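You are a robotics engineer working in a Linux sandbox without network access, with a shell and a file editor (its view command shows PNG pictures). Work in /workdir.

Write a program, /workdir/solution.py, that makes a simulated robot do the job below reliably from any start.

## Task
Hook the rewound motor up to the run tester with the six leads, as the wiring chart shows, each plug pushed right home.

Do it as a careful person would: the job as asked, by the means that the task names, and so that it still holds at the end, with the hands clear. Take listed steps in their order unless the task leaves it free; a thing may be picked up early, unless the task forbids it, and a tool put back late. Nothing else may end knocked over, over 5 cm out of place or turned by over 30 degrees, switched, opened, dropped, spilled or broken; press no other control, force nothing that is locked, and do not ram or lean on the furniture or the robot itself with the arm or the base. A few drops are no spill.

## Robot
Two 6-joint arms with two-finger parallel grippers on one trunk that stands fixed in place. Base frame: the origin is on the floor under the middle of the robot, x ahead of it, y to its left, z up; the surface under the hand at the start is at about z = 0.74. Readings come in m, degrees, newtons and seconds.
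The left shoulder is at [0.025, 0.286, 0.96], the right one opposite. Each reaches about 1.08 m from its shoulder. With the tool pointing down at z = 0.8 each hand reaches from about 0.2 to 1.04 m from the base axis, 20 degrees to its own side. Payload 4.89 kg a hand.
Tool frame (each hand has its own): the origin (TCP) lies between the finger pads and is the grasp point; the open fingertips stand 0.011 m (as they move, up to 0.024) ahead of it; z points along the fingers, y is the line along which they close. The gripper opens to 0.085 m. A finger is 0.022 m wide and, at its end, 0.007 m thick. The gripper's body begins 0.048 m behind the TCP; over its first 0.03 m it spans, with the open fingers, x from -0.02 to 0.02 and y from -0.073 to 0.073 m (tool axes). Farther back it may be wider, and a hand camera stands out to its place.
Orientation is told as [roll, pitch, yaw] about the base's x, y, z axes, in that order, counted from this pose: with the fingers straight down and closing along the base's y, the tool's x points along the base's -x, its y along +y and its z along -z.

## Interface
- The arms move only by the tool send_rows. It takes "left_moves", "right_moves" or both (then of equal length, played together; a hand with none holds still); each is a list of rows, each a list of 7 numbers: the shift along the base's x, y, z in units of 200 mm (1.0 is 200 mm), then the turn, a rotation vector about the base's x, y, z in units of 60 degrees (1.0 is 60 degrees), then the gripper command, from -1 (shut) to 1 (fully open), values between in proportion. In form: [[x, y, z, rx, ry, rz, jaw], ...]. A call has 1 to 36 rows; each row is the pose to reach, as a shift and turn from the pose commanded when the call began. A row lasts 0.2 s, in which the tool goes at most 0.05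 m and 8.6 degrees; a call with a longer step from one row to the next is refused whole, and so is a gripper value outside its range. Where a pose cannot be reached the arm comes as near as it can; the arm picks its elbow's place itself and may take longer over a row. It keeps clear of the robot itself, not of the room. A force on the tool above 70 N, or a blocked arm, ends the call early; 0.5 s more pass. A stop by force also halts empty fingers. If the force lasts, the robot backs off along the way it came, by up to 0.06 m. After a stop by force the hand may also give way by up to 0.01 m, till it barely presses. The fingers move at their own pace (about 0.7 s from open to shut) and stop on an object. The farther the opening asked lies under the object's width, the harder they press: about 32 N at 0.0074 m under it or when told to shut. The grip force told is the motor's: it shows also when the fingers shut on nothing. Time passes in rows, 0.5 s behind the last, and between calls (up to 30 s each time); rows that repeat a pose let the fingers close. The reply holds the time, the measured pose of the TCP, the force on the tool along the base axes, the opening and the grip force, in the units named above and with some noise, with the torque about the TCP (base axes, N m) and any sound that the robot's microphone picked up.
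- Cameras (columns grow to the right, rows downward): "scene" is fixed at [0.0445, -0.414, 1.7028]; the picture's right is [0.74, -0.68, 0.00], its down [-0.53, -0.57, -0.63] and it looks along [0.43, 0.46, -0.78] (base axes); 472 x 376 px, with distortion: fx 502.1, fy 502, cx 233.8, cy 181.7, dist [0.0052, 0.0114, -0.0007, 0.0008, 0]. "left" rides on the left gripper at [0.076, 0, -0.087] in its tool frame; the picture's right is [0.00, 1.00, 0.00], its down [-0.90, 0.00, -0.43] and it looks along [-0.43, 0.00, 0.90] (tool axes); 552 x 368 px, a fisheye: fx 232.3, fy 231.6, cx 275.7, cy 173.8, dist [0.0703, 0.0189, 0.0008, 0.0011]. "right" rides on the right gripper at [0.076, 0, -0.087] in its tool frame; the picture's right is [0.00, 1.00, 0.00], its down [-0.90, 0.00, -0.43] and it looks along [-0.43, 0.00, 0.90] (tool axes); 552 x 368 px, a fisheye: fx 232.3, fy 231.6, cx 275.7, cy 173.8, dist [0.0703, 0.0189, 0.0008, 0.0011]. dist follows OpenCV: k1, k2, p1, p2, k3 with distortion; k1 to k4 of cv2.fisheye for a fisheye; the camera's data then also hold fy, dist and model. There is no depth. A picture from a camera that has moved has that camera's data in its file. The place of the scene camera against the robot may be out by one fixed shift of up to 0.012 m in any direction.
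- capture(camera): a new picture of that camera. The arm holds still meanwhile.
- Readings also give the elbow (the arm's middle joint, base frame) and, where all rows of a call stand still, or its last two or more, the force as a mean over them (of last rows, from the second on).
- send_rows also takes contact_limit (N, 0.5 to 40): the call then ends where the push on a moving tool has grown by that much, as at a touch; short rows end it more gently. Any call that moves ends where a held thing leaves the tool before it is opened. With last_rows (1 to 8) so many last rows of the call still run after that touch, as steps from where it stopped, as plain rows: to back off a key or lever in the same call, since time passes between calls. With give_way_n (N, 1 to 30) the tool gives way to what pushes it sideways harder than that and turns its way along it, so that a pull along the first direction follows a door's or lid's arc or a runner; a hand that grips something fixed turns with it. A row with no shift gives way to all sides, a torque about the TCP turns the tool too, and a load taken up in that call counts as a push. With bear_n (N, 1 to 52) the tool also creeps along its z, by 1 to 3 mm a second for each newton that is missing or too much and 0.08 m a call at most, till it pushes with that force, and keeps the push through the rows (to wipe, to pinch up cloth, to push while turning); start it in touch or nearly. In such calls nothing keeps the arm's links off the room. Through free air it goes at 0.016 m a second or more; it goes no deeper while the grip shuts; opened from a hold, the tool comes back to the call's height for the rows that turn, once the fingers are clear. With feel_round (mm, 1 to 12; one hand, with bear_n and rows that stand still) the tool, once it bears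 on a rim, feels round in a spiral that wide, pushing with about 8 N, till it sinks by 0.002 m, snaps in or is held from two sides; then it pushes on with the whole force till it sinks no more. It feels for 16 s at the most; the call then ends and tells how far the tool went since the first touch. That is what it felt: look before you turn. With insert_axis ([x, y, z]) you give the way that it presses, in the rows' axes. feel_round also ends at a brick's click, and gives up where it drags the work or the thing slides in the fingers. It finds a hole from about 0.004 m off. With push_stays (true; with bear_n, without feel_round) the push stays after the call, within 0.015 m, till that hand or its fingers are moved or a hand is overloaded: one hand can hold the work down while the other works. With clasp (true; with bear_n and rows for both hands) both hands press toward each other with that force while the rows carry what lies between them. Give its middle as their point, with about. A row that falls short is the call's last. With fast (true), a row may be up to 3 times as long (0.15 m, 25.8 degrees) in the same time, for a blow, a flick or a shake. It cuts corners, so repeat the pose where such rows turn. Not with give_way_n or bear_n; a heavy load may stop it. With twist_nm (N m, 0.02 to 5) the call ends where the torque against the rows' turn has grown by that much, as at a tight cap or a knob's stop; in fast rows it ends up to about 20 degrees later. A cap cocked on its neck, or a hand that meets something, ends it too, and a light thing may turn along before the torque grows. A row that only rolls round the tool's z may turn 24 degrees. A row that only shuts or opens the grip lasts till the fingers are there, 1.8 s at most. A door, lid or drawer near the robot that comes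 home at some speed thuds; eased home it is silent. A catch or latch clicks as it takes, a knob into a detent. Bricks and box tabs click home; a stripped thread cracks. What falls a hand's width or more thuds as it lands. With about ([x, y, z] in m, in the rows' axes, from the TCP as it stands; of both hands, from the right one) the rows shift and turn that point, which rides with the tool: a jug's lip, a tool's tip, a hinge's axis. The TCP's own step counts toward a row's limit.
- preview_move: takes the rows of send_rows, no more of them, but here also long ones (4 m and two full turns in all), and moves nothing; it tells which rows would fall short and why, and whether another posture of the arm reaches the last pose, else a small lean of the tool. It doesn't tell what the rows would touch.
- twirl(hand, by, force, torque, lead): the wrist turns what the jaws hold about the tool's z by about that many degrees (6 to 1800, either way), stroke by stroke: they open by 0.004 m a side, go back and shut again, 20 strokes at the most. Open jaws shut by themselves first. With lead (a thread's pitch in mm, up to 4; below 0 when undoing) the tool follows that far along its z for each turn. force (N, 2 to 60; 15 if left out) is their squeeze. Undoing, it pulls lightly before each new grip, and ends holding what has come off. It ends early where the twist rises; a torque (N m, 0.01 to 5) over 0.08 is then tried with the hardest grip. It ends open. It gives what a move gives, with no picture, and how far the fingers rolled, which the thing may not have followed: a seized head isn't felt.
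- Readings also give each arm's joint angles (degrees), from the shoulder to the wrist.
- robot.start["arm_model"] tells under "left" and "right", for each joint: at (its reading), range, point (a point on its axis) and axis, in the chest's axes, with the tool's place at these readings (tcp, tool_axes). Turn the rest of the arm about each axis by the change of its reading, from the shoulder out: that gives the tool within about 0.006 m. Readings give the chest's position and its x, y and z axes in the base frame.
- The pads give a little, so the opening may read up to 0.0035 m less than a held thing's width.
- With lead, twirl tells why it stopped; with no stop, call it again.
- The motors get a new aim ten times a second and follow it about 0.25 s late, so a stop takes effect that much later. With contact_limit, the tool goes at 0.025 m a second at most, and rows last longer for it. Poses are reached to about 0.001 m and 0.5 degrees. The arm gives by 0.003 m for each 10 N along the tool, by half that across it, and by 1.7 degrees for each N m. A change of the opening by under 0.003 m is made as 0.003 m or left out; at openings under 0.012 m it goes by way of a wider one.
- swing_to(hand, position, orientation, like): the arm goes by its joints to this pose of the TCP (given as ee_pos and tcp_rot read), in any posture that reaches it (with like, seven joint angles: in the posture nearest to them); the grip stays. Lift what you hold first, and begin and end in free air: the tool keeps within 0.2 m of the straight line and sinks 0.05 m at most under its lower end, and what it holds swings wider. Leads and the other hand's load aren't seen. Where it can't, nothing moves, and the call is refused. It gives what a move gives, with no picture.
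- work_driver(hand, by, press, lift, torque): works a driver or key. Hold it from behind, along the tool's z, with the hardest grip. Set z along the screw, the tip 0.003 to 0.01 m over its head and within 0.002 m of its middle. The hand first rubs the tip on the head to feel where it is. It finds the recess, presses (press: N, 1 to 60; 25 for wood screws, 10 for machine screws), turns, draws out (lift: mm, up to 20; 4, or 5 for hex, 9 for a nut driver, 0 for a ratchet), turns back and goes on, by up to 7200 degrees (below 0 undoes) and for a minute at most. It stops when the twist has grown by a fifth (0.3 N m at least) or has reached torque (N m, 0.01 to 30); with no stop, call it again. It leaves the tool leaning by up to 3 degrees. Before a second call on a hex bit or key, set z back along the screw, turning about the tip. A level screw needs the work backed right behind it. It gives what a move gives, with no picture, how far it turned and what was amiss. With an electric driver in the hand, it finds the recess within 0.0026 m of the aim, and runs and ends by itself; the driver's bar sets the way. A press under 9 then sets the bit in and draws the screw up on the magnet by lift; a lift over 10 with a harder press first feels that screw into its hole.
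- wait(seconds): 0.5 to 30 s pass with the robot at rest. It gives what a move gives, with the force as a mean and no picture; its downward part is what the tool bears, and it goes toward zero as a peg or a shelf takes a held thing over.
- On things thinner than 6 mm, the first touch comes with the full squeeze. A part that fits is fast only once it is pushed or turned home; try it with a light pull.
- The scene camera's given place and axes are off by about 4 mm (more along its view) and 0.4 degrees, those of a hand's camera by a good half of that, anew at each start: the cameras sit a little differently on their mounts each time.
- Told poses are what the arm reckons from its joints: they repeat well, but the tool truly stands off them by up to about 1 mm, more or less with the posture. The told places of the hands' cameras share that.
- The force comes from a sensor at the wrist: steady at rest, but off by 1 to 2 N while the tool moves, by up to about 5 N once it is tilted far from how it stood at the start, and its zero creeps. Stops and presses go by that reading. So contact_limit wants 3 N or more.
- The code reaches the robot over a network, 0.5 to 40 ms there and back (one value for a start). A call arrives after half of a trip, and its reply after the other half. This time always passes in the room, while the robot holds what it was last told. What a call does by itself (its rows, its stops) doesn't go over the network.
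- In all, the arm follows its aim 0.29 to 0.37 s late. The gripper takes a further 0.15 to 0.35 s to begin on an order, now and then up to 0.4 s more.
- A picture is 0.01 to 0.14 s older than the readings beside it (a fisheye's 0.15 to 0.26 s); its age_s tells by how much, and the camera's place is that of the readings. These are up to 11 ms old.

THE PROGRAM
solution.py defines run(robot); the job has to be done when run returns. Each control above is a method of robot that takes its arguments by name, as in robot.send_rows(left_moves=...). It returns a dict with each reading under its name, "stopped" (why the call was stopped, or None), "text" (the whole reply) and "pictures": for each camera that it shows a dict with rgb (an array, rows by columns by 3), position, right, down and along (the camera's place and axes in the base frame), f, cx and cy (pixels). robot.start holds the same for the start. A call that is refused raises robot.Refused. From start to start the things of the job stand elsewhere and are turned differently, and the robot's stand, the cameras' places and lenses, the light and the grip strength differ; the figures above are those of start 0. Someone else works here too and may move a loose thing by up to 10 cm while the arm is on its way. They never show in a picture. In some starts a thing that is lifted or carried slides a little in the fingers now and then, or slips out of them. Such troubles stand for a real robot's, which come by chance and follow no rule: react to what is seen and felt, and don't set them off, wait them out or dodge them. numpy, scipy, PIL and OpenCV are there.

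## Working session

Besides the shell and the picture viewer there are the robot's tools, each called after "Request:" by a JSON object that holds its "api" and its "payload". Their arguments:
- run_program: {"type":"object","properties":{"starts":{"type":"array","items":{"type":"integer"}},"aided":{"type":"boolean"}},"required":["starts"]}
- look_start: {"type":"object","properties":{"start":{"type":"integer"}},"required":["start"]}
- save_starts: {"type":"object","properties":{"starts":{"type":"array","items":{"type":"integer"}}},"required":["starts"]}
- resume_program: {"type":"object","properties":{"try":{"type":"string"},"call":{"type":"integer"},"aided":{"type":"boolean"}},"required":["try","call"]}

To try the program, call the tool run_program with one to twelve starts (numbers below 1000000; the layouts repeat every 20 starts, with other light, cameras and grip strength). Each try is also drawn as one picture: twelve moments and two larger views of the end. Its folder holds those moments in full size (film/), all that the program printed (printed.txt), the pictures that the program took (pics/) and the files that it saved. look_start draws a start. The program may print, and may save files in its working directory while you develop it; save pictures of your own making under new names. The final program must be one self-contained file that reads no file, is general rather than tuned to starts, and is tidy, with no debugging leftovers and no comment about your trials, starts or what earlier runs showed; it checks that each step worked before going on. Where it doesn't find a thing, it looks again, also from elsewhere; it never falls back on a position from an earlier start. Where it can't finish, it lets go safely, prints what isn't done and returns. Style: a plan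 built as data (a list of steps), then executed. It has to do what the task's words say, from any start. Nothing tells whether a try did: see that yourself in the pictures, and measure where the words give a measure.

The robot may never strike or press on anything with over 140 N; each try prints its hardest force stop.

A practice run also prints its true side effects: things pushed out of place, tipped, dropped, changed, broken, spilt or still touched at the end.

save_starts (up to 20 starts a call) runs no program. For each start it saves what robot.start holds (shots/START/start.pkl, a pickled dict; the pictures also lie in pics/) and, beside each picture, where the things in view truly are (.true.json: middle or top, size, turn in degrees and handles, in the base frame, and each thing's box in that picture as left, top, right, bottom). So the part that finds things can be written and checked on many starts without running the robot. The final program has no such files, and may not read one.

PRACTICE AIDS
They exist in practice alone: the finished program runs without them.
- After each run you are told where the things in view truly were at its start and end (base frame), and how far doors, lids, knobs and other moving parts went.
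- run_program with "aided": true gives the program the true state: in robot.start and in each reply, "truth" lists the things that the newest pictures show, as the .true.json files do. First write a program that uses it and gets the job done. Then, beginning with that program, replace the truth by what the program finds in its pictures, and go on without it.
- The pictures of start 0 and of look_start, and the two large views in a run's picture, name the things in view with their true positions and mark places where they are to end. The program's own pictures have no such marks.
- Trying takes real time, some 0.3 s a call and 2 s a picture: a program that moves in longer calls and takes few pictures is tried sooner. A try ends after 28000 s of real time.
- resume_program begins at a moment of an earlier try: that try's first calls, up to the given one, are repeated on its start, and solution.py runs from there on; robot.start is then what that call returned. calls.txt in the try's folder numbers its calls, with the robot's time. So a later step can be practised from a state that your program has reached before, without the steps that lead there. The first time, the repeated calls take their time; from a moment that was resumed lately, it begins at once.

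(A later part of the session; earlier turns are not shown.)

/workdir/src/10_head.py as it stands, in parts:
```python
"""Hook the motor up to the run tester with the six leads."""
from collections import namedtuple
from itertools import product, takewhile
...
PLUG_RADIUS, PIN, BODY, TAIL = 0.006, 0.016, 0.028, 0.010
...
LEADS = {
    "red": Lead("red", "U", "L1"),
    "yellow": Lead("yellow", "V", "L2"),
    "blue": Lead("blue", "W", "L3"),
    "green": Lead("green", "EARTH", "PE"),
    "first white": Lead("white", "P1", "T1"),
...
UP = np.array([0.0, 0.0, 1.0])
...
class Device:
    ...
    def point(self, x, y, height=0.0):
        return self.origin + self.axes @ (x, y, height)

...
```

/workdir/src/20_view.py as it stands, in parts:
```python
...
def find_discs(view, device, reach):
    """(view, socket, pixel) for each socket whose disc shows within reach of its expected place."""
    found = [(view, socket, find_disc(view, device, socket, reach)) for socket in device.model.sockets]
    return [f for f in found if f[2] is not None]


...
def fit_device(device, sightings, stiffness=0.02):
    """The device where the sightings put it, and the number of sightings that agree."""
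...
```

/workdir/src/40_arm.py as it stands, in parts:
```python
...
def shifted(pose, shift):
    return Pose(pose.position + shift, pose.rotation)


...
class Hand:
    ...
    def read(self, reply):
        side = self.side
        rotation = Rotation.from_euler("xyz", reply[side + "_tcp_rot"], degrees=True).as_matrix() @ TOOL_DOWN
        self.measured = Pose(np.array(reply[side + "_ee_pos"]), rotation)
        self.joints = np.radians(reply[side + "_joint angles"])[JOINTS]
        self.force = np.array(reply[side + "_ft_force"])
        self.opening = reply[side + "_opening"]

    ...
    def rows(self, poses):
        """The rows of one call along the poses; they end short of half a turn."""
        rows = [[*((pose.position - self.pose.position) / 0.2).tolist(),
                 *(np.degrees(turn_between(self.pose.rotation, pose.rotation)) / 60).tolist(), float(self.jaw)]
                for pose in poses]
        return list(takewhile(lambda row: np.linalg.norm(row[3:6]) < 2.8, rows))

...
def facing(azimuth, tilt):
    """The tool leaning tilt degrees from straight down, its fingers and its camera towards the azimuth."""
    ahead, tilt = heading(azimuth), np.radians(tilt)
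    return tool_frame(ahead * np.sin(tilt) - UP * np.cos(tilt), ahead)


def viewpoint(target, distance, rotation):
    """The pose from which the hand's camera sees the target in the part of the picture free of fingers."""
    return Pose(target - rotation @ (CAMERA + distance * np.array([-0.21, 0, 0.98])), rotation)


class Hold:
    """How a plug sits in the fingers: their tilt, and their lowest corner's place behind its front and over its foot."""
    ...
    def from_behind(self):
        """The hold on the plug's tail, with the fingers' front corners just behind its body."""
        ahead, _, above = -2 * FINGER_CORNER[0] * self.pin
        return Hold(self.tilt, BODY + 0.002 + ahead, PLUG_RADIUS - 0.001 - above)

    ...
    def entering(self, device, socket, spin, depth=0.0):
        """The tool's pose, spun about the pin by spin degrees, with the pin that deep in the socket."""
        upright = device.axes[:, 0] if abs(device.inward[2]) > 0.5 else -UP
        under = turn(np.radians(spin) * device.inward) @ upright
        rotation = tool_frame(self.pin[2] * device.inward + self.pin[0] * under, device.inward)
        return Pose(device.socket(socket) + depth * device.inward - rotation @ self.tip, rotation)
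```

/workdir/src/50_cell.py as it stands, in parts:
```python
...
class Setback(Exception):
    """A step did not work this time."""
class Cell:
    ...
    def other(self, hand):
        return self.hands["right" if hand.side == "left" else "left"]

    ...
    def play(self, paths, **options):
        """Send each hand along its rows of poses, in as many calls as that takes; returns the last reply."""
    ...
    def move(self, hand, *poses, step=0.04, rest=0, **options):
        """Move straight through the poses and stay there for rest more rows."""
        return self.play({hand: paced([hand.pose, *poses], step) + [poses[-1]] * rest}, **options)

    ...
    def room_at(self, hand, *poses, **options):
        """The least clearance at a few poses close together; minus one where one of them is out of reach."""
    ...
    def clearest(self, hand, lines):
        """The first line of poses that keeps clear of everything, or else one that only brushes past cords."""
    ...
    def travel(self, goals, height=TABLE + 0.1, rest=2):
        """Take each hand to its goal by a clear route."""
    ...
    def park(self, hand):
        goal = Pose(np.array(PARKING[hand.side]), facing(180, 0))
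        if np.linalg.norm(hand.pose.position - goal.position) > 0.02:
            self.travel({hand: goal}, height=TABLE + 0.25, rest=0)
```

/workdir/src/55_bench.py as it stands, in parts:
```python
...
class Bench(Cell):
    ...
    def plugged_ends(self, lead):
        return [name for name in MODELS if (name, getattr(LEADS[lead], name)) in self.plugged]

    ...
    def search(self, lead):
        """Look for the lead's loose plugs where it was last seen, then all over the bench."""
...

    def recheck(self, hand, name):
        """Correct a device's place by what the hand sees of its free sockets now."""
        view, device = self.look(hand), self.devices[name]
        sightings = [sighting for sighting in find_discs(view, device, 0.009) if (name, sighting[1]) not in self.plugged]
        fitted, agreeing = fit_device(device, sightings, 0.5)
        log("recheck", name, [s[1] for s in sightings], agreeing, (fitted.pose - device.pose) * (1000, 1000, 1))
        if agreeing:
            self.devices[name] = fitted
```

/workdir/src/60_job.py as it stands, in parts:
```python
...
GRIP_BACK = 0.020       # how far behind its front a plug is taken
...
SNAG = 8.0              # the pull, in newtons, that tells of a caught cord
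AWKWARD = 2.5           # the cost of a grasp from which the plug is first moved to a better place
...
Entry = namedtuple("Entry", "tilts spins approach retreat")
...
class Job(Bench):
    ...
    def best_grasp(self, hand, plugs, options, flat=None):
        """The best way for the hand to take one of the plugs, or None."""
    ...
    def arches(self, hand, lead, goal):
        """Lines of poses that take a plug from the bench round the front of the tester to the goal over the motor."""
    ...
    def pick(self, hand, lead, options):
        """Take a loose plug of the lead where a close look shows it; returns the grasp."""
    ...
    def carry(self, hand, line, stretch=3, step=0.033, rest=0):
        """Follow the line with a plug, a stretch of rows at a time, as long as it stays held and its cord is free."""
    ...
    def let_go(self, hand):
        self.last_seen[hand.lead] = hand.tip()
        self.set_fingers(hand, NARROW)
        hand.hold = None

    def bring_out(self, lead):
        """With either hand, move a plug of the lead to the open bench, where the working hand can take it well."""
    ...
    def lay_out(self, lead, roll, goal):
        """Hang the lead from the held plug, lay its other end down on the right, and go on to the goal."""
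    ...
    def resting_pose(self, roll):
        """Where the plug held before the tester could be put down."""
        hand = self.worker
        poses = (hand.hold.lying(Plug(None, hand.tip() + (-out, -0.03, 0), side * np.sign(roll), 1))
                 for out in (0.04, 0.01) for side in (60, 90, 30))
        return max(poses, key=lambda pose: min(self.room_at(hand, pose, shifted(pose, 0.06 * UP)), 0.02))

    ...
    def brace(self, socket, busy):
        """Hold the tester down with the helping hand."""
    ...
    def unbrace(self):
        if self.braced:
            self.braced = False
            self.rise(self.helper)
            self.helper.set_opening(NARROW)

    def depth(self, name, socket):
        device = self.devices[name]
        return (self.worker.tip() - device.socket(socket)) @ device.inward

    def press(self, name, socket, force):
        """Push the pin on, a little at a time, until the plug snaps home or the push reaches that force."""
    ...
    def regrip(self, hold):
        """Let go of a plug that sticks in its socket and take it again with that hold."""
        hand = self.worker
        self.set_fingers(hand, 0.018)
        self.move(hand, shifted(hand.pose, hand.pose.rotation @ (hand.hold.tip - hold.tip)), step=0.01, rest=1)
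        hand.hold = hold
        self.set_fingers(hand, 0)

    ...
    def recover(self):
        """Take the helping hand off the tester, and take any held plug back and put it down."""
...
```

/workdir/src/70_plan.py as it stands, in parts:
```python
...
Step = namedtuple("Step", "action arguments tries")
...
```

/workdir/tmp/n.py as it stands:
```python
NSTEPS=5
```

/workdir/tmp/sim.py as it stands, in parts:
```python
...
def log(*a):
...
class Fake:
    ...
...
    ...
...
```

```bash
cd /workdir; cat src/60_job.py src/70_plan.py
```

```text
# ---------------------------------------------------------------- handling the leads

GRIP_BACK = 0.020       # how far behind its front a plug is taken
STANDOFF = 0.035        # how far before its socket a pin stops for a last look
HANG = 0.58             # the height of the hand from which a lead hangs clear of the bench
SPAN = 0.44             # how far from one plug the other may lie with the cord still slack
SNAG = 8.0              # the pull, in newtons, that tells of a caught cord
AWKWARD = 2.5           # the cost of a grasp from which the plug is first moved to a better place
GIVE = 0.00042          # metres that arm and pads yield for each newton along the pin
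# For each device: how the fingers may lean on the plug and the hand be spun about the pin, best first; from where
# the hand comes to the socket; and which way it leaves.
Entry = namedtuple("Entry", "tilts spins approach retreat")
ENTRIES = {
    "tester": Entry((45, 55, 35, 28), (10, 20, 0, 30, -10, 40, -20, 50, -30, 60), (-0.02, -0.02, 0.07), (-0.02, 0, 0.07)),
    "motor": Entry((55, 45), (15, 0, 30, -15, -30, -45, -60, -75, -90), (-0.01, -0.06, 0.04), (-0.04, 0, 0.06)),
}

# A way to hold a plug for its socket, with the last joint's angle there; and a way to take a lying plug so.
Option = namedtuple("Option", "cost hold spin roll")
Grasp = namedtuple("Grasp", "cost plug option skew opening pose")


class Job(Bench):
    """The right hand plugs the leads in; the left one holds the tester and fetches what lies too far off."""

    def __init__(self, robot):
        super().__init__(robot)
        self.worker, self.helper = self.hands["right"], self.hands["left"]
        self.braced = False
        self.failed_grasps = []

    # ------------------------------------------------------------ choosing

    def options(self, name, socket):
        """For each lean of the fingers, the best way for the working hand to enter the socket."""
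        hand, device, entry, options = self.worker, self.devices[name], ENTRIES[name], []
        for tilt_rank, tilt in enumerate(entry.tilts):
            hold, ways = Hold(tilt, GRIP_BACK), []
            for rank, spin in enumerate(entry.spins):
                before = hold.entering(device, socket, spin, -STANDOFF)
                poses = [hold.entering(device, socket, spin, PIN), hold.from_behind().entering(device, socket, spin, PIN),
                         before, shifted(before, entry.approach)]
                room = self.room_at(hand, *poses, shifted(poses[1], entry.retreat), fingers=False)
                if room > 0:
                    joints = [hand.arm.inverse(pose) for pose in poses]
                    cost = 0.4 * tilt_rank + 0.15 * rank + 100 * max(0.012 - room, 0)
                    ways.append(Option(cost + max(9 - min(map(hand.arm.slack, joints)), 0) / 3, hold, spin, joints[0][5]))
            options += sorted(ways, key=lambda way: way.cost)[:1]
        if not options:
            raise Setback("the socket is out of reach")
        return options

    def best_grasp(self, hand, plugs, options, flat=None):
        """The best way for the hand to take one of the plugs, or None."""
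        best = None
        for skew, option, plug in product((0, 10, -10, 20, -20, 30, -30, 40, -40), options, plugs):
            cost, opening = option.cost + (skew / 25) ** 2, NARROW + 0.0003 * abs(skew)
            if best and cost >= best.cost:
                continue
            clutter, aside = flat.clutter(plug, option.hold, skew, opening) if flat else (0, 0)
            pose = option.hold.lying(plug, skew, aside)
            room = self.room_at(hand, pose, shifted(pose, 0.06 * UP))
            if room < 0.003:
                continue
            joints = hand.arm.inverse(pose)
            cost += abs(joints[5] - option.roll) / 6 + max(22 - hand.arm.slack(joints), 0) / 6
            cost += 120 * max(0.014 - room, 0) + 8 * clutter
            cost += sum(2 for failed in self.failed_grasps if len(paced([failed, pose], 0.006, 7)) == 1)
            if not best or cost < best.cost:
                best = Grasp(cost, plug, option, skew, opening, pose)
        return best

    def landing(self, lead):
        """A free spot on the right of the bench for the lead's second plug, handy for taking it up again."""
        waiting = {LEADS[other].colour for other in LEADS if other != lead and not self.plugged_ends(other)}
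        others = np.zeros(GROUND.shape, bool)
        for colour in waiting - {LEADS[lead].colour}:
            others |= self.lying[colour]
        free = cv2.distanceTransform((~others).astype(np.uint8), cv2.DIST_L2, 5) * GROUND.step
        hold, outlet = Hold(ENTRIES["motor"].tilts[0], GRIP_BACK), self.devices["tester"].socket(LEADS[lead].tester)

        def cost(offset):
            spot = self.middle() + (*offset, PLUG_RADIUS)
            gap = GROUND.read(free, spot + np.outer((-0.01, 0.02), heading(90))).min()
            room = self.room_at(self.worker, hold.lying(Plug(None, spot, -90, 1)))
            return (max(0.05 - gap, 0) + 2 * max(np.linalg.norm(spot - outlet) - SPAN, 0) + max(0.03 - room, 0)
                    + 0.15 * np.hypot(offset[0] + 0.13, offset[1] + 0.45))

        offset = min(product(np.arange(-0.175, -0.07, 0.015), np.arange(-0.49, -0.39, 0.015)), key=cost)
        log("landing", np.array(offset), round(cost(offset), 3))
        return self.middle() + (*offset, 0)

    def aloft(self, position, roll):
        """A pose for carrying a plug level, with the wrist turned well to the side of its stop that roll lies on."""
        hand = self.worker
        return Pose(position, facing(bearing(hand.arm.outward(position)) + 22 * np.sign(roll), hand.hold.tilt))

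    def dips(self, hand):
        """Lines of poses that lift a plug off the bench and tip its pin down, so that crossing cords slide off."""
        start, azimuth = hand.pose, hand.hold.azimuth(hand.pose.rotation)
        for dip, out in product((33, 17, 0), (0, 0.025)):
            yield [shifted(start, 0.02 * UP), Pose(start.position + (-out, 0, 0.06), facing(azimuth, hand.hold.tilt - dip))]

    def hoists(self, over, roll):
        """Lines of poses that lift the lead till it hangs free and then take it to over."""
        hand, start = self.worker, self.worker.pose
        for pull, straight, extra in product((0, 0.06, 0.12, 0.2, 0.3), (0.19, 0.08), (0, 360, -360)):
            inwards = pull * unit((over - start.position) * (1, 1, 0))
            top = self.aloft(np.r_[start.position[:2], over[2]] + inwards, roll)
            yaw = wrap(hand.hold.azimuth(top.rotation) - hand.hold.azimuth(start.rotation)) + extra
            if abs(yaw) < 340:
                yield [*turning([start.position + straight * UP + inwards / 3, top.position],
                                start.rotation, top.rotation, yaw),
                       *(self.aloft(top.position + (over - top.position) * share, roll) for share in (0.25, 0.5, 0.75, 1))]

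    def descents(self, way, roll, goal):
        """Lines of poses that set the hanging plug down and draw its cord out along the way to the goal."""
        hand = self.worker
        down, drawn = (self.aloft(hand.pose.position + shift, roll) for shift in (-0.06 * UP, 0.06 * way - 0.09 * UP))
        for turned, bow in product((1, 0), (0, 0.04)):
            line = []
            for share in np.linspace(0, 1, 9):
                position = drawn.position + (goal.position - drawn.position) * share + np.sin(np.pi * share) * bow * heading(0)
                line.append(between(self.aloft(position, roll), Pose(position, goal.rotation), share ** (3 - 2 * turned)))
            yield [down, *line]

    def arches(self, hand, lead, goal):
        """Lines of poses that take a plug from the bench round the front of the tester to the goal over the motor."""
        start, hold = hand.pose, hand.hold
        outlet, motor = self.devices["tester"].socket(LEADS[lead].tester), self.devices["motor"]
        azimuth = hold.azimuth(goal.rotation)
        level = facing(azimuth, hold.tilt)
        clockwise = (azimuth - hold.azimuth(start.rotation) - 90) % 360 - 270
        for rise, out, yaw in product((0, 0.03, -0.03), (0, 0.05, -0.05), (clockwise, clockwise + 360, clockwise - 360)):
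            lifted = start.position + 0.1 * UP
            front = outlet + (-0.17 - out, -0.03, 0.29 + rise)
            beside = motor.origin + (-0.10 - out, -0.14, 0.32 + rise)
            if abs(yaw) < 330:
                yield [between(start, shifted(start, 0.1 * UP), 0.5), *turning([lifted, front], start.rotation, level, yaw),
                       *turning([front, beside], level, goal.rotation, 0), shifted(goal, ENTRIES["motor"].approach), goal]

    def bracing_pose(self, socket, busy):
        """The helping hand's pose on the tester's top, clear of the working hand at the busy poses."""
        hand, tester = self.helper, self.devices["tester"]
        others = np.vstack([self.worker.arm.balls(self.worker.arm.inverse(pose)) for pose in busy])
        _, _, _, _, top = tester.model.boxes[0]
        ways = []
        for lean, x, aside, azimuth in product((0, 12, 24, 34), (0.07, 0.095), (0, 0.03, 0.06), (120, 90, 150, 60)):
            spot = tester.point(x, 0.5 * tester.model.sockets[socket][1] + aside, top)
            rotation = turn(np.radians(lean) * np.cross(hand.arm.outward(spot), UP)) @ facing(azimuth, 0)
            pose = Pose(spot - rotation[:, 2] * FINGER_CORNER[2], rotation)
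            cost = lean / 20 + 15 * aside + 10 * (x - 0.07)
            if not ways or cost < min(way[0] for way in ways):
                room = self.room_at(hand, pose, shifted(pose, 0.06 * UP), others=others, fingers=False, cords=True)
                if room > -0.012:
                    cost += max(20 - hand.arm.slack(hand.arm.inverse(pose)), 0) / 15
                    ways.append((cost + 150 * max(0.012 - room, 0), pose))
        if not ways:
            raise Setback("the tester cannot be held")
        log("brace cost", round(min(way[0] for way in ways), 2))
        return min(ways, key=lambda way: way[0])[1]

    # ------------------------------------------------------------ taking up, carrying and putting down

    def holding(self, hand):
        return 0.0085 < hand.opening < 0.0135

    def lower(self, hand, pose):
        """Lower the fingertips until they touch; returns how far above the pose that was."""
        self.move(hand, shifted(pose, 0.016 * UP), step=0.02, rest=1)
        self.move(hand, shifted(pose, -0.006 * UP), step=0.003, contact_limit=4)
        return hand.measured.position[2] - pose.position[2]

    def rise(self, hand):
        self.move(hand, shifted(hand.pose, 0.06 * UP), step=0.02, rest=1)
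        hand.pose = hand.measured

    def pick(self, hand, lead, options):
        """Take a loose plug of the lead where a close look shows it; returns the grasp."""
        grasp = self.best_grasp(hand, self.loose[lead], options)
        for _ in range(3):
            if not grasp:
                raise Setback("no plug of the lead can be taken")
            expected = self.last_seen[lead] = grasp.plug.centre
            flat = self.inspect(hand, expected, grasp.plug.azimuth + grasp.skew)
            grasp = self.best_grasp(hand, self.note_plugs(lead, flat), options, flat)
            if grasp and np.linalg.norm(grasp.plug.centre - expected) < 0.06:
                break
        else:
            raise Setback("the plug is not where it was")
        log("grasp", hand.side, round(grasp.cost, 2), grasp.plug.centre[:2], round(grasp.plug.azimuth), "tilt", grasp.option.hold.tilt,
            "spin", grasp.option.spin, "skew", grasp.skew, flat.clutter(grasp.plug, grasp.option.hold, grasp.skew, grasp.opening))
        hand.set_opening(grasp.opening)
        self.travel({hand: shifted(grasp.pose, 0.06 * UP)}, rest=1)
        height = self.lower(hand, grasp.pose)
        log("touch", round(height * 1000, 1))
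        if height < 0.004:
            self.move(hand, shifted(hand.pose, 0.0008 * UP))
            self.set_fingers(hand, 0)
        if not self.holding(hand):
            self.failed_grasps.append(grasp.pose)
            self.set_fingers(hand, NARROW)
            self.rise(hand)
            raise Setback("the fingers did not get the plug")
        hand.hold, hand.lead, hand.way_back, hand.idle = grasp.option.hold, lead, [hand.pose], hand.force
        self.loose[lead] = [plug for plug in self.loose[lead] if plug is not grasp.plug]
        self.look(hand)
        return grasp

    def carry(self, hand, line, stretch=3, step=0.033, rest=0):
        """Follow the line with a plug, a stretch of rows at a time, as long as it stays held and its cord is free."""
        rows = paced([hand.pose, *line], step) + [line[-1]] * rest
        for first in range(0, len(rows), stretch):
            reply = self.play({hand: rows[first:first + stretch]})
            if not self.holding(hand) or "left the tool" in reply["text"]:
                raise Setback("the plug slipped out of the fingers")
            if reply["stopped"] or np.linalg.norm(hand.force - hand.idle) > SNAG:
                raise Setback("the cord is caught")
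            hand.way_back += rows[first:first + stretch]

    def put_down(self, hand, pose):
        """Lay the held plug on the bench at the pose and let go of it."""
        self.lower(hand, pose)
        self.move(hand, shifted(hand.pose, 0.001 * UP))
        azimuth = hand.hold.azimuth(hand.pose.rotation)
        centre = hand.tip() - (PIN + BODY / 2) * heading(azimuth)
        self.loose[hand.lead].insert(0, Plug(LEADS[hand.lead].colour, np.r_[centre[:2], GROUND.z], azimuth, 0.76))
        self.let_go(hand)
        self.rise(hand)

    def let_go(self, hand):
        self.last_seen[hand.lead] = hand.tip()
        self.set_fingers(hand, NARROW)
        hand.hold = None

    def bring_out(self, lead):
        """With either hand, move a plug of the lead to the open bench, where the working hand can take it well."""
        place, offers = Plug(None, self.middle() + (-0.2, 0.04, 0), -90, 1), []
        for hand in self.hands.values():
            holds = [Hold(tilt, GRIP_BACK) for tilt in (35, 20, 5, 50)]
            arrivals = [(hold, hand.arm.inverse(hold.lying(place))) for hold in holds]
            options = [Option(0.2 * rank, hold, 0, joints[5])
                       for rank, (hold, joints) in enumerate(arrivals) if joints is not None]
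            grasp = self.best_grasp(hand, self.loose[lead], options)
            offers += [(grasp.cost, hand, options)] if grasp else []
        if not offers:
            self.loose[lead] = []
            raise Setback("no plug of the lead can be taken")
        _, hand, options = min(offers, key=lambda offer: offer[0])
        goal = self.pick(hand, lead, options).option.hold.lying(place)
        self.loose[lead] = []
        self.carry(hand, self.clearest(hand, self.dips(hand)))
        self.carry(hand, self.clearest(hand, self.routes(hand, shifted(goal, 0.05 * UP), TABLE + 0.12)))
        self.put_down(hand, goal)

    def lay_out(self, lead, roll, goal):
        """Hang the lead from the held plug, lay its other end down on the right, and go on to the goal."""
        hand, spot = self.worker, self.landing(lead)
        way = unit((goal.position - spot) * (1, 1, 0))
        self.carry(hand, self.clearest(hand, self.dips(hand)))
        line = self.clearest(hand, self.hoists(spot - 0.04 * way + HANG * UP, roll))
        self.loose[lead] = []
        self.carry(hand, line[:-4])
        self.carry(hand, line[-4:], stretch=36, step=0.025, rest=6)
        self.robot.capture(camera="scene")
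        self.carry(hand, self.clearest(hand, self.descents(way, roll, goal)), stretch=36, step=0.03, rest=1)
        self.loose[lead] = [Plug(LEADS[lead].colour, spot + PLUG_RADIUS * UP, -90, 0.76)]

    def resting_pose(self, roll):
        """Where the plug held before the tester could be put down."""
        hand = self.worker
        poses = (hand.hold.lying(Plug(None, hand.tip() + (-out, -0.03, 0), side * np.sign(roll), 1))
                 for out in (0.04, 0.01) for side in (60, 90, 30))
        return max(poses, key=lambda pose: min(self.room_at(hand, pose, shifted(pose, 0.06 * UP)), 0.02))

    # ------------------------------------------------------------ plugging in

    def brace(self, socket, busy):
        """Hold the tester down with the helping hand."""
        hand, pose = self.helper, self.bracing_pose(socket, busy)
        hand.set_opening(0)
        self.travel({hand: shifted(pose, 0.06 * UP)}, height=TABLE + 0.26, rest=1)
        self.braced = True
        height = self.lower(hand, pose)
        log("brace touch", round(height * 1000, 1))
        if not -0.005 < height < 0.012:
            raise Setback("the tester's top is not where it should be")
        self.play({hand: [hand.pose] * 4}, bear_n=40, push_stays=True, insert_axis=(-UP).tolist())

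    def unbrace(self):
        if self.braced:
            self.braced = False
            self.rise(self.helper)
            self.helper.set_opening(NARROW)

    def depth(self, name, socket):
        device = self.devices[name]
        return (self.worker.tip() - device.socket(socket)) @ device.inward

    def press(self, name, socket, force):
        """Push the pin on, a little at a time, until the plug snaps home or the push reaches that force."""
        hand, inward = self.worker, self.devices[name].inward
        for _ in range(16):
            missing = force - (hand.idle - hand.force) @ inward
            log("   tip", ((hand.tip() - self.devices[name].socket(socket)) @ self.devices[name].axes * 1000).round(1), round(force - missing, 1))
            if self.snapped or missing < 1.5 or self.depth(name, socket) > PIN + 0.004 + 0.0002 * force:
                break
            self.play({hand: [shifted(hand.pose, min(0.0035, GIVE * missing + 0.0004) * inward)]})
        self.play({hand: [hand.measured]})

    def regrip(self, hold):
        """Let go of a plug that sticks in its socket and take it again with that hold."""
        hand = self.worker
        self.set_fingers(hand, 0.018)
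        self.move(hand, shifted(hand.pose, hand.pose.rotation @ (hand.hold.tip - hold.tip)), step=0.01, rest=1)
        hand.hold = hold
        self.set_fingers(hand, 0)

    def insert(self, name, socket, spin):
        """Feel for the hole, start the pin in it, then push the plug home from behind its body."""
        hand, device = self.worker, self.devices[name]
        self.snapped = False
        self.move(hand, hand.hold.entering(device, socket, spin, -0.005), step=0.012, rest=2)
        hand.idle = hand.force
        self.look(hand)
        reply = self.play({hand: [hand.pose] * 2}, bear_n=10, feel_round=5, insert_axis=device.inward.tolist())
        if not self.snapped and "sank" not in reply["text"] and self.depth(name, socket) < 0.004:
            return False
        self.press(name, socket, 15)
        if not self.snapped and self.depth(name, socket) > 0.005:
            body, tail = hand.hold, hand.hold.from_behind()
            for _ in range(3):
                self.regrip(tail)
                if 0.0042 < hand.opening < 0.0085:
                    break
                tail = Hold(tail.tilt, tail.back + (0.004 if hand.opening > 0.0085 else -0.004), tail.lift)
            self.press(name, socket, 48)
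            if not self.snapped:
                self.regrip(body)
        return self.snapped

    def plug_in(self, lead, name):
        """Take a loose plug of the lead and push it home in its socket on the named device."""
        hand, socket = self.worker, getattr(LEADS[lead], name)
        if (name, socket) in self.plugged:
            return
        if name == "motor" and not self.plugged_ends(lead):
            raise Setback("its other end is not in the tester")
        options = self.options(name, socket)
        if not self.loose[lead]:
            self.search(lead)
        grasp = self.best_grasp(hand, self.loose[lead], options)
        log("first cost", grasp and round(grasp.cost, 2), min(round(o.cost, 2) for o in options))
        if not grasp or grasp.cost > grasp.option.cost + AWKWARD:
            self.bring_out(lead)
        _, _, spin, roll = self.pick(hand, lead, options).option

        def before():
            return hand.hold.entering(self.devices[name], socket, spin, -STANDOFF)

        if name == "motor":
            self.carry(hand, self.clearest(hand, self.arches(hand, lead, before())), rest=2)
        else:
            approach = shifted(before(), ENTRIES[name].approach)
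            if self.plugged_ends(lead):
                self.carry(hand, self.clearest(hand, self.routes(hand, approach, TABLE + 0.1)), rest=1)
            else:
                self.lay_out(lead, roll, approach)
            rest = self.resting_pose(roll)
            hand.way_back = [rest, shifted(rest, 0.05 * UP), hand.pose]
            self.recheck(hand, name)
            self.carry(hand, [before()], stretch=36, step=0.025)
            self.brace(socket, [before(), hand.hold.entering(self.devices[name], socket, spin, PIN)])
        for _ in range(2):
            hand.pose = hand.measured
            self.recheck(hand, name)
            if self.insert(name, socket, spin):
                break
            self.look(hand)
            self.move(hand, shifted(hand.pose, -0.03 * self.devices[name].inward), step=0.006)
            self.move(hand, before(), rest=2)
            if not self.holding(hand):
                raise Setback("the plug slipped out of the fingers")
        else:
            raise Setback("the plug did not go home")
        self.plugged.add((name, socket))
        self.let_go(hand)
        self.move(hand, shifted(hand.pose, ENTRIES[name].retreat), step=0.02, rest=1)
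        hand.pose = hand.measured
        self.look(hand)
        self.unbrace()

    def recover(self):
        """Take the helping hand off the tester, and take any held plug back and put it down."""
        self.unbrace()
        for hand in self.hands.values():
            if hand.hold and self.holding(hand):
                self.move(hand, *hand.way_back[:0:-1], shifted(hand.way_back[0], 0.016 * UP), step=0.03)
            if hand.hold and self.holding(hand):
                self.put_down(hand, hand.way_back[0])
            elif hand.hold:
                self.let_go(hand)
                self.rise(hand)

    def withdraw(self):
        for hand in self.hands.values():
            self.park(hand)


# ---------------------------------------------------------------- the plan

# Each step is a method of the job, its arguments, and how often it is tried. The tester's sockets are filled from
# left to right, so that no cord on its way to the motor crosses a socket that is still free.
Step = namedtuple("Step", "action arguments tries")
PLAN = [
    Step("survey", (), 2),
    *(Step("plug_in", (lead, device), 5) for lead in LEADS for device in ("tester", "motor")),
    Step("withdraw", (), 2),
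]


def perform(job, step):
    """Try a step until it works; returns None, or else what went wrong last."""
    trouble = None
    for _ in range(step.tries):
        try:
            log("=====", step.action, *step.arguments)
            getattr(job, step.action)(*step.arguments)
            return None
        except (Setback, job.robot.Refused) as setback:
            trouble = setback
            log("SETBACK", step.arguments, setback)
            job.robot.capture(camera="scene")
            job.recover()
    return trouble


def execute(job, plan):
    for step in plan:
        trouble = perform(job, step)
        if trouble:
            print("Not done: %s %s: %s" % (step.action, " to ".join(step.arguments), trouble))
        if trouble and not job.devices:
            return


def run(robot):
    execute(Job(robot), PLAN)
```

```bash
cd /workdir; cat dev/build.sh dev/e10.py dev/hooks.py dev/sum.py dev/ins.py dev/res.py tmp/sim.py tmp/all.sh; ls runs runs/014 runs/014/* | head -60
```

```text
#!/bin/sh
cd /workdir; cat src/*.py dev/hooks.py "$@" > solution.py; python -m py_compile solution.py && wc -l solution.py
def run(robot):
    j=Job(Spy(robot));execute(j,PLAN[:NSTEPS]+PLAN[-1:]);j.robot.capture(camera='scene');print(len(j.plugged),'plugged')

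# ---- dev hooks
import time, pickle, sys
_T0=time.time();_LOG=open('log.txt','w');_N=[0,0,0.]
def log(*a):
    _LOG.write(f'[{time.time()-_T0:5.0f}s c{_N[0]} t={_N[2]}] '+' '.join(str(x) for x in a)+'\n');_LOG.flush()
np.set_printoptions(precision=4,suppress=True,linewidth=200)
class Spy:
    def __init__(s,r): s.r=r;s.start=r.start;s.Refused=r.Refused;s.last=r.start
    def __getattr__(s,n):
        f=getattr(s.r,n)
        def g(**k):
            r=f(**k);_N[0]+=1
            if 't' in r:_N[2]=r['t'];s.last=r
            if n=='capture':
                c=k['camera'];p=dict(r['pictures'][c]);log('cap',c)
                p.pop('rgb');pickle.dump(dict(pic=p,last={a:b for a,b in s.last.items() if a!='pictures'},state=_STATE()),open(f'c_{_N[0]:03d}_{c}.pkl','wb'))
            else:
                hs=[h for h in('left','right') if h+'_moves' in k]
                x=' '.join(f"{h[0].upper()}{len(k[h+'_moves'])} p={r[h+'_ee_pos']} r={r[h+'_tcp_rot']} F={r[h+'_ft_force']} o={r[h+'_opening']}" for h in hs if h+'_ee_pos' in r)
                ex=[l[:160] for l in r['text'].split('\n') if not l.startswith(('left_','right_','chest','t:','left joints','right joints'))]
                log(' ',n[:4],x,{a:b for a,b in k.items() if 'moves' not in a and a!='insert_axis'} or '',ex or '')
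            return r
        return g
_CELL=[None]
def _STATE():
    c=_CELL[0]
    if c is None:return None
    return dict(mounts={s:h.mount for s,h in c.hands.items()},devices={n:d.pose for n,d in c.devices.items()},plugged=list(c.plugged),holds={s:(h.hold.tilt,h.hold.back,h.hold.tip) for s,h in c.hands.items() if h.hold},loose={k:[tuple(p) for p in v] for k,v in getattr(c,'loose',{}).items()})
_ci=Cell.__init__
def _init(s,robot,*a,**k): _ci(s,robot,*a,**k);_CELL[0]=s
Cell.__init__=_init
# summary of a run's log: sum.py run [pattern]
import sys,re,glob
pat=re.compile(sys.argv[2] if len(sys.argv)>2 else '=====|SETBACK|grasp|left the tool|brace')
for f in sorted(glob.glob(f'/workdir/runs/{sys.argv[1]}*/log.txt')):
    print('##',f.split('/')[3]);o=''
    for l in open(f):
        m=re.match(r'\[ *\d+s c(\d+) t=([\d.]+)\] +(.*)',l)
        if m and pat.search(m[3]):
            x=re.sub(r'np\.float\d+\(([^)]*)\)',r'\1',m[3]);x=re.sub(r'(\d\.\d{3})\d+',r'\1',x).replace('array','').replace('plug_in ','').replace("'",'')
            o+=('\n' if '=====' in x else ' | ')+m[1]+' '+x.replace('===== ','')[:150]
    print(o[1:])
# insertion statistics: ins.py run
import sys,re,glob,numpy as np
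for f in sorted(glob.glob(f'/workdir/runs/{sys.argv[1]}*/log.txt')):
    print('##',f.split('/')[3]);cur=None;L=[]
    for l in open(f):
        m=re.match(r'\[ *\d+s c(\d+) t=([\d.]+)\] +(.*)',l)
        if not m:continue
        x=m[3];t=float(m[2])
        if '=====' in x:name=' '.join(x.split()[2:]);rc=''
        if x.startswith('grasp'):g=re.search(r'tilt (\d+) spin (\S+) skew (\S+)',x).groups()
        if x.startswith('recheck'):rc=re.sub(r"[\[\]',]|recheck \w+",'',re.sub(r'(\.\d)\d+',r'\1',x));rc=re.sub(' +',' ',rc)
        if 'feel_round' in x:
            w=re.search(r'first touch: \[(.*?)\]',x);cur=dict(c=m[1],n=name,g=g,dt=t-tp,w=(np.array(eval(w[1]))*1000).round(1) if w else None,ok='sank' in x,tips=[],rc=rc,snap=None,o=[]);L.append(cur)
        if cur and x.startswith('tip'):
            v=[float(a) for a in re.findall(r'-?\d+\.?\d*',x)];cur['tips'].append(v)
        if cur and 'heard: snap' in x and cur['snap'] is None:cur['snap']=len(cur['tips'])
        tp=t
    for c in L:
        T=np.array(c['tips']) if c['tips'] else None;ax=0 if 'tester' in c['n'] else 2
        print(c['c'],c['n'][:14].ljust(14),'t%s s%s k%s'%c['g'],'feel %2.0fs'%c['dt'],'ok' if c['ok'] else 'NO',T[0,:3] if T is not None else c['w'],
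              '' if T is None else 'Fmax %.0f end %.1f'%(T[:,3].max(),abs(T[-1,ax])),'' if c['snap'] is not None else 'NOSNAP','|',c['rc'] if len(sys.argv)>2 else '')
# res.py run call : writes tmp/state.py with restore(robot) -> Job in the state of the last picture up to that call
import sys,glob,pickle,os,numpy as np
r,n=sys.argv[1],int(sys.argv[2])
fs=[f for f in glob.glob(f'/workdir/runs/{r}/c_*.pkl') if int(os.path.basename(f).split('_')[1])<=n]
f=max(fs,key=lambda s:int(os.path.basename(s).split('_')[1]));st=pickle.load(open(f,'rb'))['state']
def L(x):
    if isinstance(x,np.ndarray):return x.tolist()
    if isinstance(x,np.generic):return x.item()
    if isinstance(x,dict):return {k:L(v) for k,v in x.items()}
    if isinstance(x,(list,tuple)):return type(x)(L(v) for v in x)
    return x
open('/workdir/tmp/state.py','w').write(f'''
def restore(robot):
    st={L(st)!r}
    _N[0]={n}
    j=Job(Spy(robot))
    for s,m in st['mounts'].items():j.hands[s].mount=np.array(m)
    j.devices={{n:Device(n,*p) for n,p in st['devices'].items()}}
    for k in st['plugged']:j.plugged.add(tuple(k))
    for s,h in st['holds'].items():
        j.hands[s].hold=Hold(h[0],h[1]);j.hands[s].hold.tip=np.array(h[2]);j.hands[s].set_opening(0)
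    j.loose={{k:[Plug(p[0],np.array(p[1]),*p[2:]) for p in v] for k,v in st['loose'].items()}}
    return j
''')
print(f)
# offline kinematic dry run of the plan
exec(open('/workdir/dev/load.py').read())
L=pickle.load(open('/workdir/tmp/lay.pkl','rb'))
VERB=os.environ.get('V');OUT=[]
def log(*a):
    if VERB or a[0]=='SETBACK':OUT.append(' '.join(str(x) for x in a))
class Refused(Exception):pass
class Fake:
    Refused=Refused
    def __init__(s,n):
        s.start=pickle.load(open(f'/workdir/shots/{n%20}/start.pkl','rb'));s.t=0
        s.h={k:Hand(s,k) for k in('left','right')};s.o={k:.085 for k in s.h};s.job=None;s.mingap=(9,'')
    def capture(s,**k):pass
    def send_rows(s,**k):
        n=0
        for sd,h in s.h.items():
            rows=k.get(sd+'_moves')
            if not rows:continue
            n=len(rows);p0=h.pose;last=np.zeros(6)
            for r in rows:
                r=np.array(r);d=r[:6]-last;last=r[:6]
                if np.linalg.norm(d[:3])*.2>.05 or np.linalg.norm(d[3:])*60>9.5:OUT.append(f'LONG ROW {s.step} {d}')
                h.pose=Pose(p0.position+r[:3]*.2,turn(np.radians(r[3:6]*60))@p0.rotation)
                q=h.arm.inverse(h.pose,h.joints)
                if q is None:OUT.append(f'UNREACH {sd} {s.step} {sys._getframe(2).f_code.co_name} {sys._getframe(3).f_code.co_name} {h.pose.position} {np.degrees(h.joints).round()}');break
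                h.joints=q
            s.o[sd]=max((r[6]+1)/2*.085,.011)
        s.t+=n*.2+.5
        r={'stopped':None,'text':''}
        for sd,h in s.h.items():
            r[sd+'_ee_pos']=h.pose.position;r[sd+'_tcp_rot']=Rotation.from_matrix(h.pose.rotation@TOOL_DOWN).as_euler('xyz',degrees=True)
            a=np.zeros(7);a[JOINTS]=np.degrees(h.joints);r[sd+'_joint angles']=a;r[sd+'_ft_force']=[0,0,0];r[sd+'_opening']=s.o[sd]
        return r
class F:
    def clutter(s,*a):return 0,0
class Dry(Job):
    def look(s,h):pass
    def survey(s):
        s.devices={n:Device(n,*p) for n,p in L[s.n][0].items()};s.loose={k:[Plug(*p) for p in v] for k,v in L[s.n][1].items()}
        for h in s.hands.values():h.set_opening(NARROW);s.park(h)
    def inspect(s,hand,point,az):
        pose=s.vantage(hand,point,az)
        if pose is None:raise Setback('no vantage')
        s.park(s.other(hand));s.travel({hand:pose},height=pose.position[2]);return F()
    def note_plugs(s,lead,flat):
        s.loose[lead]=[p._replace(azimuth=p.azimuth+(AZ if p.score==.76 and p.azimuth==-90 else 0)) for p in s.loose[lead]];return s.loose[lead]
    def bring_out(s,lead):OUT.append('bring '+lead);Job.bring_out(s,lead)
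    def recheck(s,*a):pass
    def lower(s,h,pose):s.move(h,pose);return 0
    def insert(s,name,socket,spin):
        h=s.worker;s.move(h,h.hold.entering(s.devices[name],socket,spin,PIN+.008));s.regrip(h.hold.from_behind());s.move(h,shifted(h.pose,-.008*s.devices[name].inward));s.robot.t+=18;return True
exec(open("/workdir/tmp/sim_diag.py").read())
AZ=float(os.environ.get('AZ',0))
if __name__=='__main__':
  for n in [int(a) for a in sys.argv[1:]] or range(20):
    t0=time.time();r=Fake(n);j=Dry(r);j.n=n;OUT.clear()
    for st in PLAN:
        r.step=st.arguments
        try:getattr(j,st.action)(*st.arguments)
        except Setback as e:
            OUT.append(f'SETBACK {st.arguments} {e} in {[f.name for f in __import__("traceback").extract_tb(e.__traceback__)][1:]}');j.recover()
            if st.arguments:j.plugged.add((st.arguments[1],getattr(LEADS[st.arguments[0]],st.arguments[1])))
    print(n,'sim %.0f s, cpu %.0f s'%(r.t,time.time()-t0),[o[6:] for o in OUT if o.startswith('bring')],*['\n   '+o[:200] for o in [o for o in OUT if not o.startswith('bring')][:int(os.environ.get('N',6))]])
cd /workdir; (python tmp/sim.py 0 1 2 3 4 5 6 7 8 9 > tmp/o1.txt 2>&1 &  python tmp/sim.py 10 11 12 13 14 15 16 17 18 19 > tmp/o2.txt 2>&1; wait); cat tmp/o1.txt tmp/o2.txt | sed "s/'_clearest', 'clearest'//; s/there is no clear way/NCW/; s/array//g"
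runs:
002_start0
003_start0
004_start0
005_start0
006_start0
006_start1
006_start10
006_start11
006_start2
006_start3
006_start4
006_start5
006_start6
006_start7
006_start8
006_start9
007_start12
007_start13
007_start14
007_start15
008_start1
008_start3
008_start4
008_start7
009_start1
010_start1
011_start1
012_start7
013_start4
014_start1
014_start14
014_start4
014_start7ls: cannot access 'runs/014': No such file or directory
ls: cannot access 'runs/014/*': No such file or directory
```

```bash
cd /workdir; python - <<'EOF'
import re
p='src/55_bench.py';s=open(p).read()
a=s.index('    def recheck(self, hand, name):')
s=s[:a]+'''    def free_discs(self, device, views):
        return [sighting for view in views for sighting in find_discs(view, device, 0.009)
                if (device.name, sighting[1]) not in self.plugged]

    def check_tester(self, hand):
        """Correct the tester's place by what the hand sees of its free sockets now."""
        device = self.devices["tester"]
        sightings = self.free_discs(device, [self.look(hand)])
        fitted, agreeing = fit_device(device, sightings, 0.5)
        log("recheck", [s[1] for s in sightings], agreeing, (fitted.pose - device.pose) * (1000, 1000, 1))
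        if agreeing:
            self.devices["tester"] = fitted

    def check_motor(self, hand):
        """Look down on the motor's free sockets; unless they are where expected, measure its place anew."""
        device, views = self.devices["motor"], []
        for azimuth in (30, 100, 170):
            poses = (viewpoint(device.point(0, 0, device.model.height), distance, facing(azimuth, 12))
                     for distance in (0.25, 0.29))
            pose = next((pose for pose in poses if self.room_at(hand, pose, cords=True) > 0.02), None)
            if pose:
                self.park(self.other(hand))
                self.travel({hand: pose}, height=pose.position[2])
                views.append(self.look(hand))
                sightings = self.free_discs(device, views)
                fitted, agreeing = fit_device(device, sightings, 0.2)
                shift = max([np.linalg.norm(fitted.socket(s[1]) - device.socket(s[1])) for s in sightings], default=0)
                log("motor check", [s[1] for s in sightings], agreeing, (fitted.pose - device.pose) * (1000, 1000, 1))
                if agreeing and shift < 0.002:
                    return
        if views and agreeing >= 2:
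            self.devices["motor"] = fitted
'''
open(p,'w').write(s)

p='src/60_job.py';s=open(p).read()
s=s.replace('''SNAG = 8.0              # the pull, in newtons, that tells of a caught cord''','''SNAG = 6.5              # the rise in pull, in newtons, that tells of a caught cord''')
s=s.replace('''Entry = namedtuple("Entry", "tilts spins approach retreat")
ENTRIES = {
    "tester": Entry((45, 55, 35, 28), (10, 20, 0, 30, -10, 40, -20, 50, -30, 60), (-0.02, -0.02, 0.07), (-0.02, 0, 0.07)),
    "motor": Entry((55, 45), (15, 0, 30, -15, -30, -45, -60, -75, -90), (-0.01, -0.06, 0.04), (-0.04, 0, 0.06)),
}''','''Entry = namedtuple("Entry", "tilts spins approach retreat")
ENTRIES = {
    "tester": Entry({45: 0, 55: 0.4, 35: 0.8, 28: 1.2}, (10, 20, 0, 30, -10, 40, -20, 50, -30, 60),
                    (-0.02, -0.02, 0.07), (-0.02, 0, 0.07)),
    "motor": Entry({55: 0, 45: 1.2}, (15, 0, 30, -15, -30, -45, -60, -75, -90), (-0.01, -0.06, 0.04), (-0.04, 0, 0.06)),
}''')
s=s.replace('for tilt_rank, tilt in enumerate(entry.tilts):','for tilt, tilt_cost in entry.tilts.items():').replace('cost = 0.4 * tilt_rank + 0.15','cost = tilt_cost + 0.15')
s=s.replace('Hold(ENTRIES["motor"].tilts[0], GRIP_BACK)','Hold(max(ENTRIES["motor"].tilts), GRIP_BACK)')
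s=s.replace('''            reply = self.play({hand: rows[first:first + stretch]})
''','''            pull = hand.force
            reply = self.play({hand: rows[first:first + stretch]})
''').replace('''if reply["stopped"] or np.linalg.norm(hand.force - hand.idle) > SNAG:''','''if reply["stopped"] or max(np.linalg.norm(hand.force - pull), np.linalg.norm(hand.force - hand.idle) / 2.5) > SNAG:''')
a=s.index('    def insert(self, name, socket, spin):');b=s.index('    def recover(self):')
s=s[:a]+'''    def start_pin(self, name, socket, spin):
        """Feel for the hole and push the pin part of the way in; returns whether it is in the hole."""
        hand, device = self.worker, self.devices[name]
        self.snapped = False
        self.move(hand, hand.hold.entering(device, socket, spin, -0.005), step=0.012, rest=2)
        hand.idle = hand.force
        self.look(hand)
        reply = self.play({hand: [hand.pose] * 2}, bear_n=10, feel_round=5, insert_axis=device.inward.tolist())
        if "sank" in reply["text"] or self.depth(name, socket) > 0.007:
            self.press(name, socket, 15)
        return self.snapped or 0.005 + 0.004 * ("sank" not in reply["text"]) < self.depth(name, socket) < PIN + 0.008

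    def drive_home(self, name, socket):
        """Push a started plug home from behind its body; failing that, take it by its body again."""
        hand = self.worker
        body, tail = hand.hold, hand.hold.from_behind()
        for _ in range(3):
            if self.snapped:
                return
            self.regrip(tail)
            if 0.0042 < hand.opening < 0.0085:
                self.press(name, socket, 48)
                break
            tail = Hold(tail.tilt, tail.back + (0.004 if hand.opening > 0.0085 else -0.004), tail.lift)
        if not self.snapped:
            self.regrip(body)

    def insert(self, name, socket, spin):
        """Push the held plug home and let go of it, or draw it back out."""
        hand, device = self.worker, self.devices[name]
        if self.start_pin(name, socket, spin):
            self.drive_home(name, socket)
        if not self.snapped:
            self.look(hand)
            self.move(hand, shifted(hand.pose, -0.03 * device.inward), step=0.006)
            raise Setback("the plug did not go home")
        self.plugged.add((name, socket))
        self.let_go(hand)
        self.move(hand, shifted(hand.pose, ENTRIES[name].retreat), step=0.02, rest=1)
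        hand.pose = hand.measured
        self.look(hand)

    def take(self, lead, name, socket):
        """Take a loose plug of the lead with the working hand, in a hold that suits the socket."""
        options = self.options(name, socket)
        if not self.loose[lead]:
            self.search(lead)
        grasp = self.best_grasp(self.worker, self.loose[lead], options)
        log("first cost", grasp and round(grasp.cost, 2), min(round(o.cost, 2) for o in options))
        self.attempts[name, socket] += 1
        if not grasp or grasp.cost > grasp.option.cost + AWKWARD or self.attempts[name, socket] % 3 == 0:
            self.bring_out(lead)
        return self.pick(self.worker, lead, options).option

    def plug_tester(self, lead):
        """Push one plug of the lead home in the tester, and leave the other lying handy on the right."""
        hand, socket = self.worker, LEADS[lead].tester
        if ("tester", socket) in self.plugged:
            return
        _, hold, spin, roll = self.take(lead, "tester", socket)

        def at(depth):
            return hold.entering(self.devices["tester"], socket, spin, depth)

        self.lay_out(lead, roll, shifted(at(-STANDOFF), ENTRIES["tester"].approach))
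        rest = self.resting_pose(roll)
        hand.way_back = [rest, shifted(rest, 0.05 * UP), hand.pose]
        self.check_tester(hand)
        self.carry(hand, [at(-STANDOFF)], stretch=36, step=0.025)
        self.brace(socket, [at(-STANDOFF), at(PIN)])
        hand.pose = hand.measured
        self.check_tester(hand)
        self.insert("tester", socket, spin)
        self.unbrace()

    def plug_motor(self, lead):
        """Take the lead's other plug round to the motor and push it home there."""
        hand, socket = self.worker, LEADS[lead].motor
        if ("motor", socket) in self.plugged:
            return
        if not self.plugged_ends(lead):
            raise Setback("its other end is not in the tester")
        self.check_motor(self.helper)
        _, hold, spin, _ = self.take(lead, "motor", socket)
        before = hold.entering(self.devices["motor"], socket, spin, -STANDOFF)
        self.carry(hand, self.clearest(hand, self.arches(hand, lead, before)), rest=2)
        hand.pose = hand.measured
        self.insert("motor", socket, spin)

'''+s[b:]
s=s.replace('''        self.failed_grasps = []
''','''        self.failed_grasps = []
        self.attempts = Counter()
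''')
open(p,'w').write(s)
p='src/10_head.py';s=open(p).read()
s=s.replace('from collections import namedtuple','from collections import Counter, namedtuple');open(p,'w').write(s)
p='src/70_plan.py';s=open(p).read()
s=s.replace('''*(Step("plug_in", (lead, device), 5) for lead in LEADS for device in ("tester", "motor")),''','''*(Step(action, (lead,), 5) for lead in LEADS for action in ("plug_tester", "plug_motor")),''')
s=s.replace('''            job.robot.capture(camera="scene")
            job.recover()
''','''            job.robot.capture(camera="scene")
        try:
            job.recover()
        except (Setback, job.robot.Refused) as setback:
            trouble = setback
            log("SETBACK in recover", setback)
''').replace('" to ".join','" ".join')
open(p,'w').write(s)

p='tmp/sim.py';s=open(p).read()
s=s.replace("    def recheck(s,*a):pass\n","    def check_tester(s,*a):pass\n    def free_discs(s,*a):return []\n")
s=s.replace("    def insert(s,name,socket,spin):\n","    def drive_home(s,*a):pass\n    def start_pin(s,name,socket,spin):\n        s.snapped=True\n")
s=s.replace("if st.arguments:j.plugged.add((st.arguments[1],getattr(LEADS[st.arguments[0]],st.arguments[1])))","if st.arguments:j.plugged.add((st.action[5:],getattr(LEADS[st.arguments[0]],st.action[5:])))").replace("r.step=st.arguments","r.step=(st.action,st.arguments)").replace("SETBACK {st.arguments}","SETBACK {r.step}")
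open(p,'w').write(s)
EOF
cat dev/load.py tmp/sim_diag.py; sed -i "s/\.replace('plug_in ','')/.replace('plug_','')/" dev/sum.py; sed -i "s/name=' '.join(x.split()\[2:\])/name=' '.join(x.split()[1:])[5:]/" dev/ins.py; N=2 sh tmp/all.sh
```

```text
import glob,pickle,time,sys,os,json
for f in sorted(glob.glob('/workdir/src/*.py')):exec(compile(open(f).read(),f,'exec'))
np.set_printoptions(precision=4,suppress=True,linewidth=200)
def png_of(f):
    a,b=os.path.split(f)
    cs=sorted(glob.glob(a+'/c_*.pkl'),key=lambda s:int(os.path.basename(s).split('_')[1]))
    ps=sorted([p for p in glob.glob(a+'/pics/*.png') if not os.path.basename(p).startswith('000')],key=lambda s:int(os.path.basename(s).split('_')[0]))
    return ps[len(ps)-len(cs)+cs.index(f)]
def loadc(f):
    d=pickle.load(open(f,'rb'))
    if 'rgb' not in d['pic']:
        p=png_of(f)
        assert np.allclose(json.load(open(p[:-4]+'.json'))['position'],d['pic']['position'],atol=2e-4),(f,p)
        d['pic']['rgb']=cv2.imread(p)[:,:,::-1].copy()
    d['side']=f[:-4].split('_')[-1];d['n']=int(os.path.basename(f).split('_')[1])
    return d
def loadrun(r):
    return [loadc(f) for f in sorted(glob.glob(r+'/c_*.pkl'),key=lambda s:int(os.path.basename(s).split('_')[1]))]
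def truth(s):
    return json.load(open(f'/workdir/shots/{s%20}/pics/000_scene.true.json'))['things']
def raw_inverse(arm,pose,near):
    lim=arm.limits;arm.limits=np.array([[-99,99]]*6,float)
    joints=np.array(near)
    for _ in range(60):
        now,points,axes=arm.forward(joints)
        error=np.r_[pose.position-now.position,0.3*cv2.Rodrigues(pose.rotation@now.rotation.T)[0][:,0]]
        if np.linalg.norm(error)<2e-4:break
        J=np.vstack([np.cross(axes,now.position-points).T,0.3*axes.T]);c=np.linalg.solve(J.T@J+1e-4*np.eye(6),J.T@error);joints+=c*min(1,.5/np.abs(c).max())
    arm.limits=lim
    return np.degrees(joints).round().astype(int),round(float(np.linalg.norm(error)),3)
_cl=Cell.clearest
def _clearest(s,hand,lines):
    lines=list(lines)
    try:return _cl(s,hand,lines)
    except Setback:
        o=s.other(hand);ob=o.arm.balls(o.joints);msgs=[]
        for line in lines:
            q=hand.joints;worst=(9,)
            for i,p in enumerate(line):
                q2=hand.arm.inverse(p,q)
                if q2 is None:msgs.append((i,f'IK {i}/{len(line)} {(p.position-s.middle()).round(2)} {raw_inverse(hand.arm,p,q)}'));break
                q=q2;g=s.clearance(hand,q,ob,cords=True);worst=min(worst,(round(g,3),i,round(s.clearance(hand,q,cords=True),3),round(s.clearance(hand,q),3)))
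            else:msgs.append((99+worst[0],f'gap(all,i,noarm,nocord) {[float(w) for w in worst]} of {len(line)}'))
        OUT.append(f'   from {np.degrees(hand.joints).round()} {len(lines)} lines: '+' | '.join(m[1] for m in sorted(msgs,key=lambda m:-m[0])[:1]))
        raise
Cell.clearest=_clearest
0 sim 766 s, cpu 7 s []
1 sim 805 s, cpu 9 s ['second white']
2 sim 803 s, cpu 8 s ['second white'] 
   LONG ROW ('plug_motor', ('green',)) [-0.0467 -0.0985  0.0612 -0.013  -0.1018  0.1209] 
   LONG ROW ('plug_motor', ('green',)) [-0.0469 -0.0988  0.0614 -0.013  -0.1146  0.1142]
3 sim 806 s, cpu 9 s ['second white']
4 sim 801 s, cpu 10 s ['second white']
5 sim 805 s, cpu 8 s ['second white']
6 sim 809 s, cpu 8 s ['second white']
7 sim 801 s, cpu 8 s ['second white']
8 sim 805 s, cpu 8 s ['second white']
9 sim 834 s, cpu 10 s ['green', 'first white', 'second white']
10 sim 795 s, cpu 10 s ['second white']
11 sim 812 s, cpu 9 s ['second white']
12 sim 804 s, cpu 9 s ['second white']
13 sim 800 s, cpu 9 s ['second white']
14 sim 762 s, cpu 7 s []
15 sim 809 s, cpu 8 s ['second white']
16 sim 780 s, cpu 7 s []
17 sim 790 s, cpu 8 s ['second white']
18 sim 733 s, cpu 8 s [] 
      from [ 52.  72.  25. 102.  73. 106.] 20 lines: IK 9/17 [-0.19  0.34  0.48] (([ 54,  44,  30, 105,  89, 179]), 0.0) 
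   SETBACK ('plug_tester', ('second white',)) NCW for the right hand in ['plug_tester', 'lay_out', ]
19 sim 809 s, cpu 9 s ['second white']
```

```bash
cd /workdir; echo "NSTEPS=13" > tmp/n.py; sh dev/build.sh dev/e10.py tmp/n.py
```

```text
1490 solution.py
```

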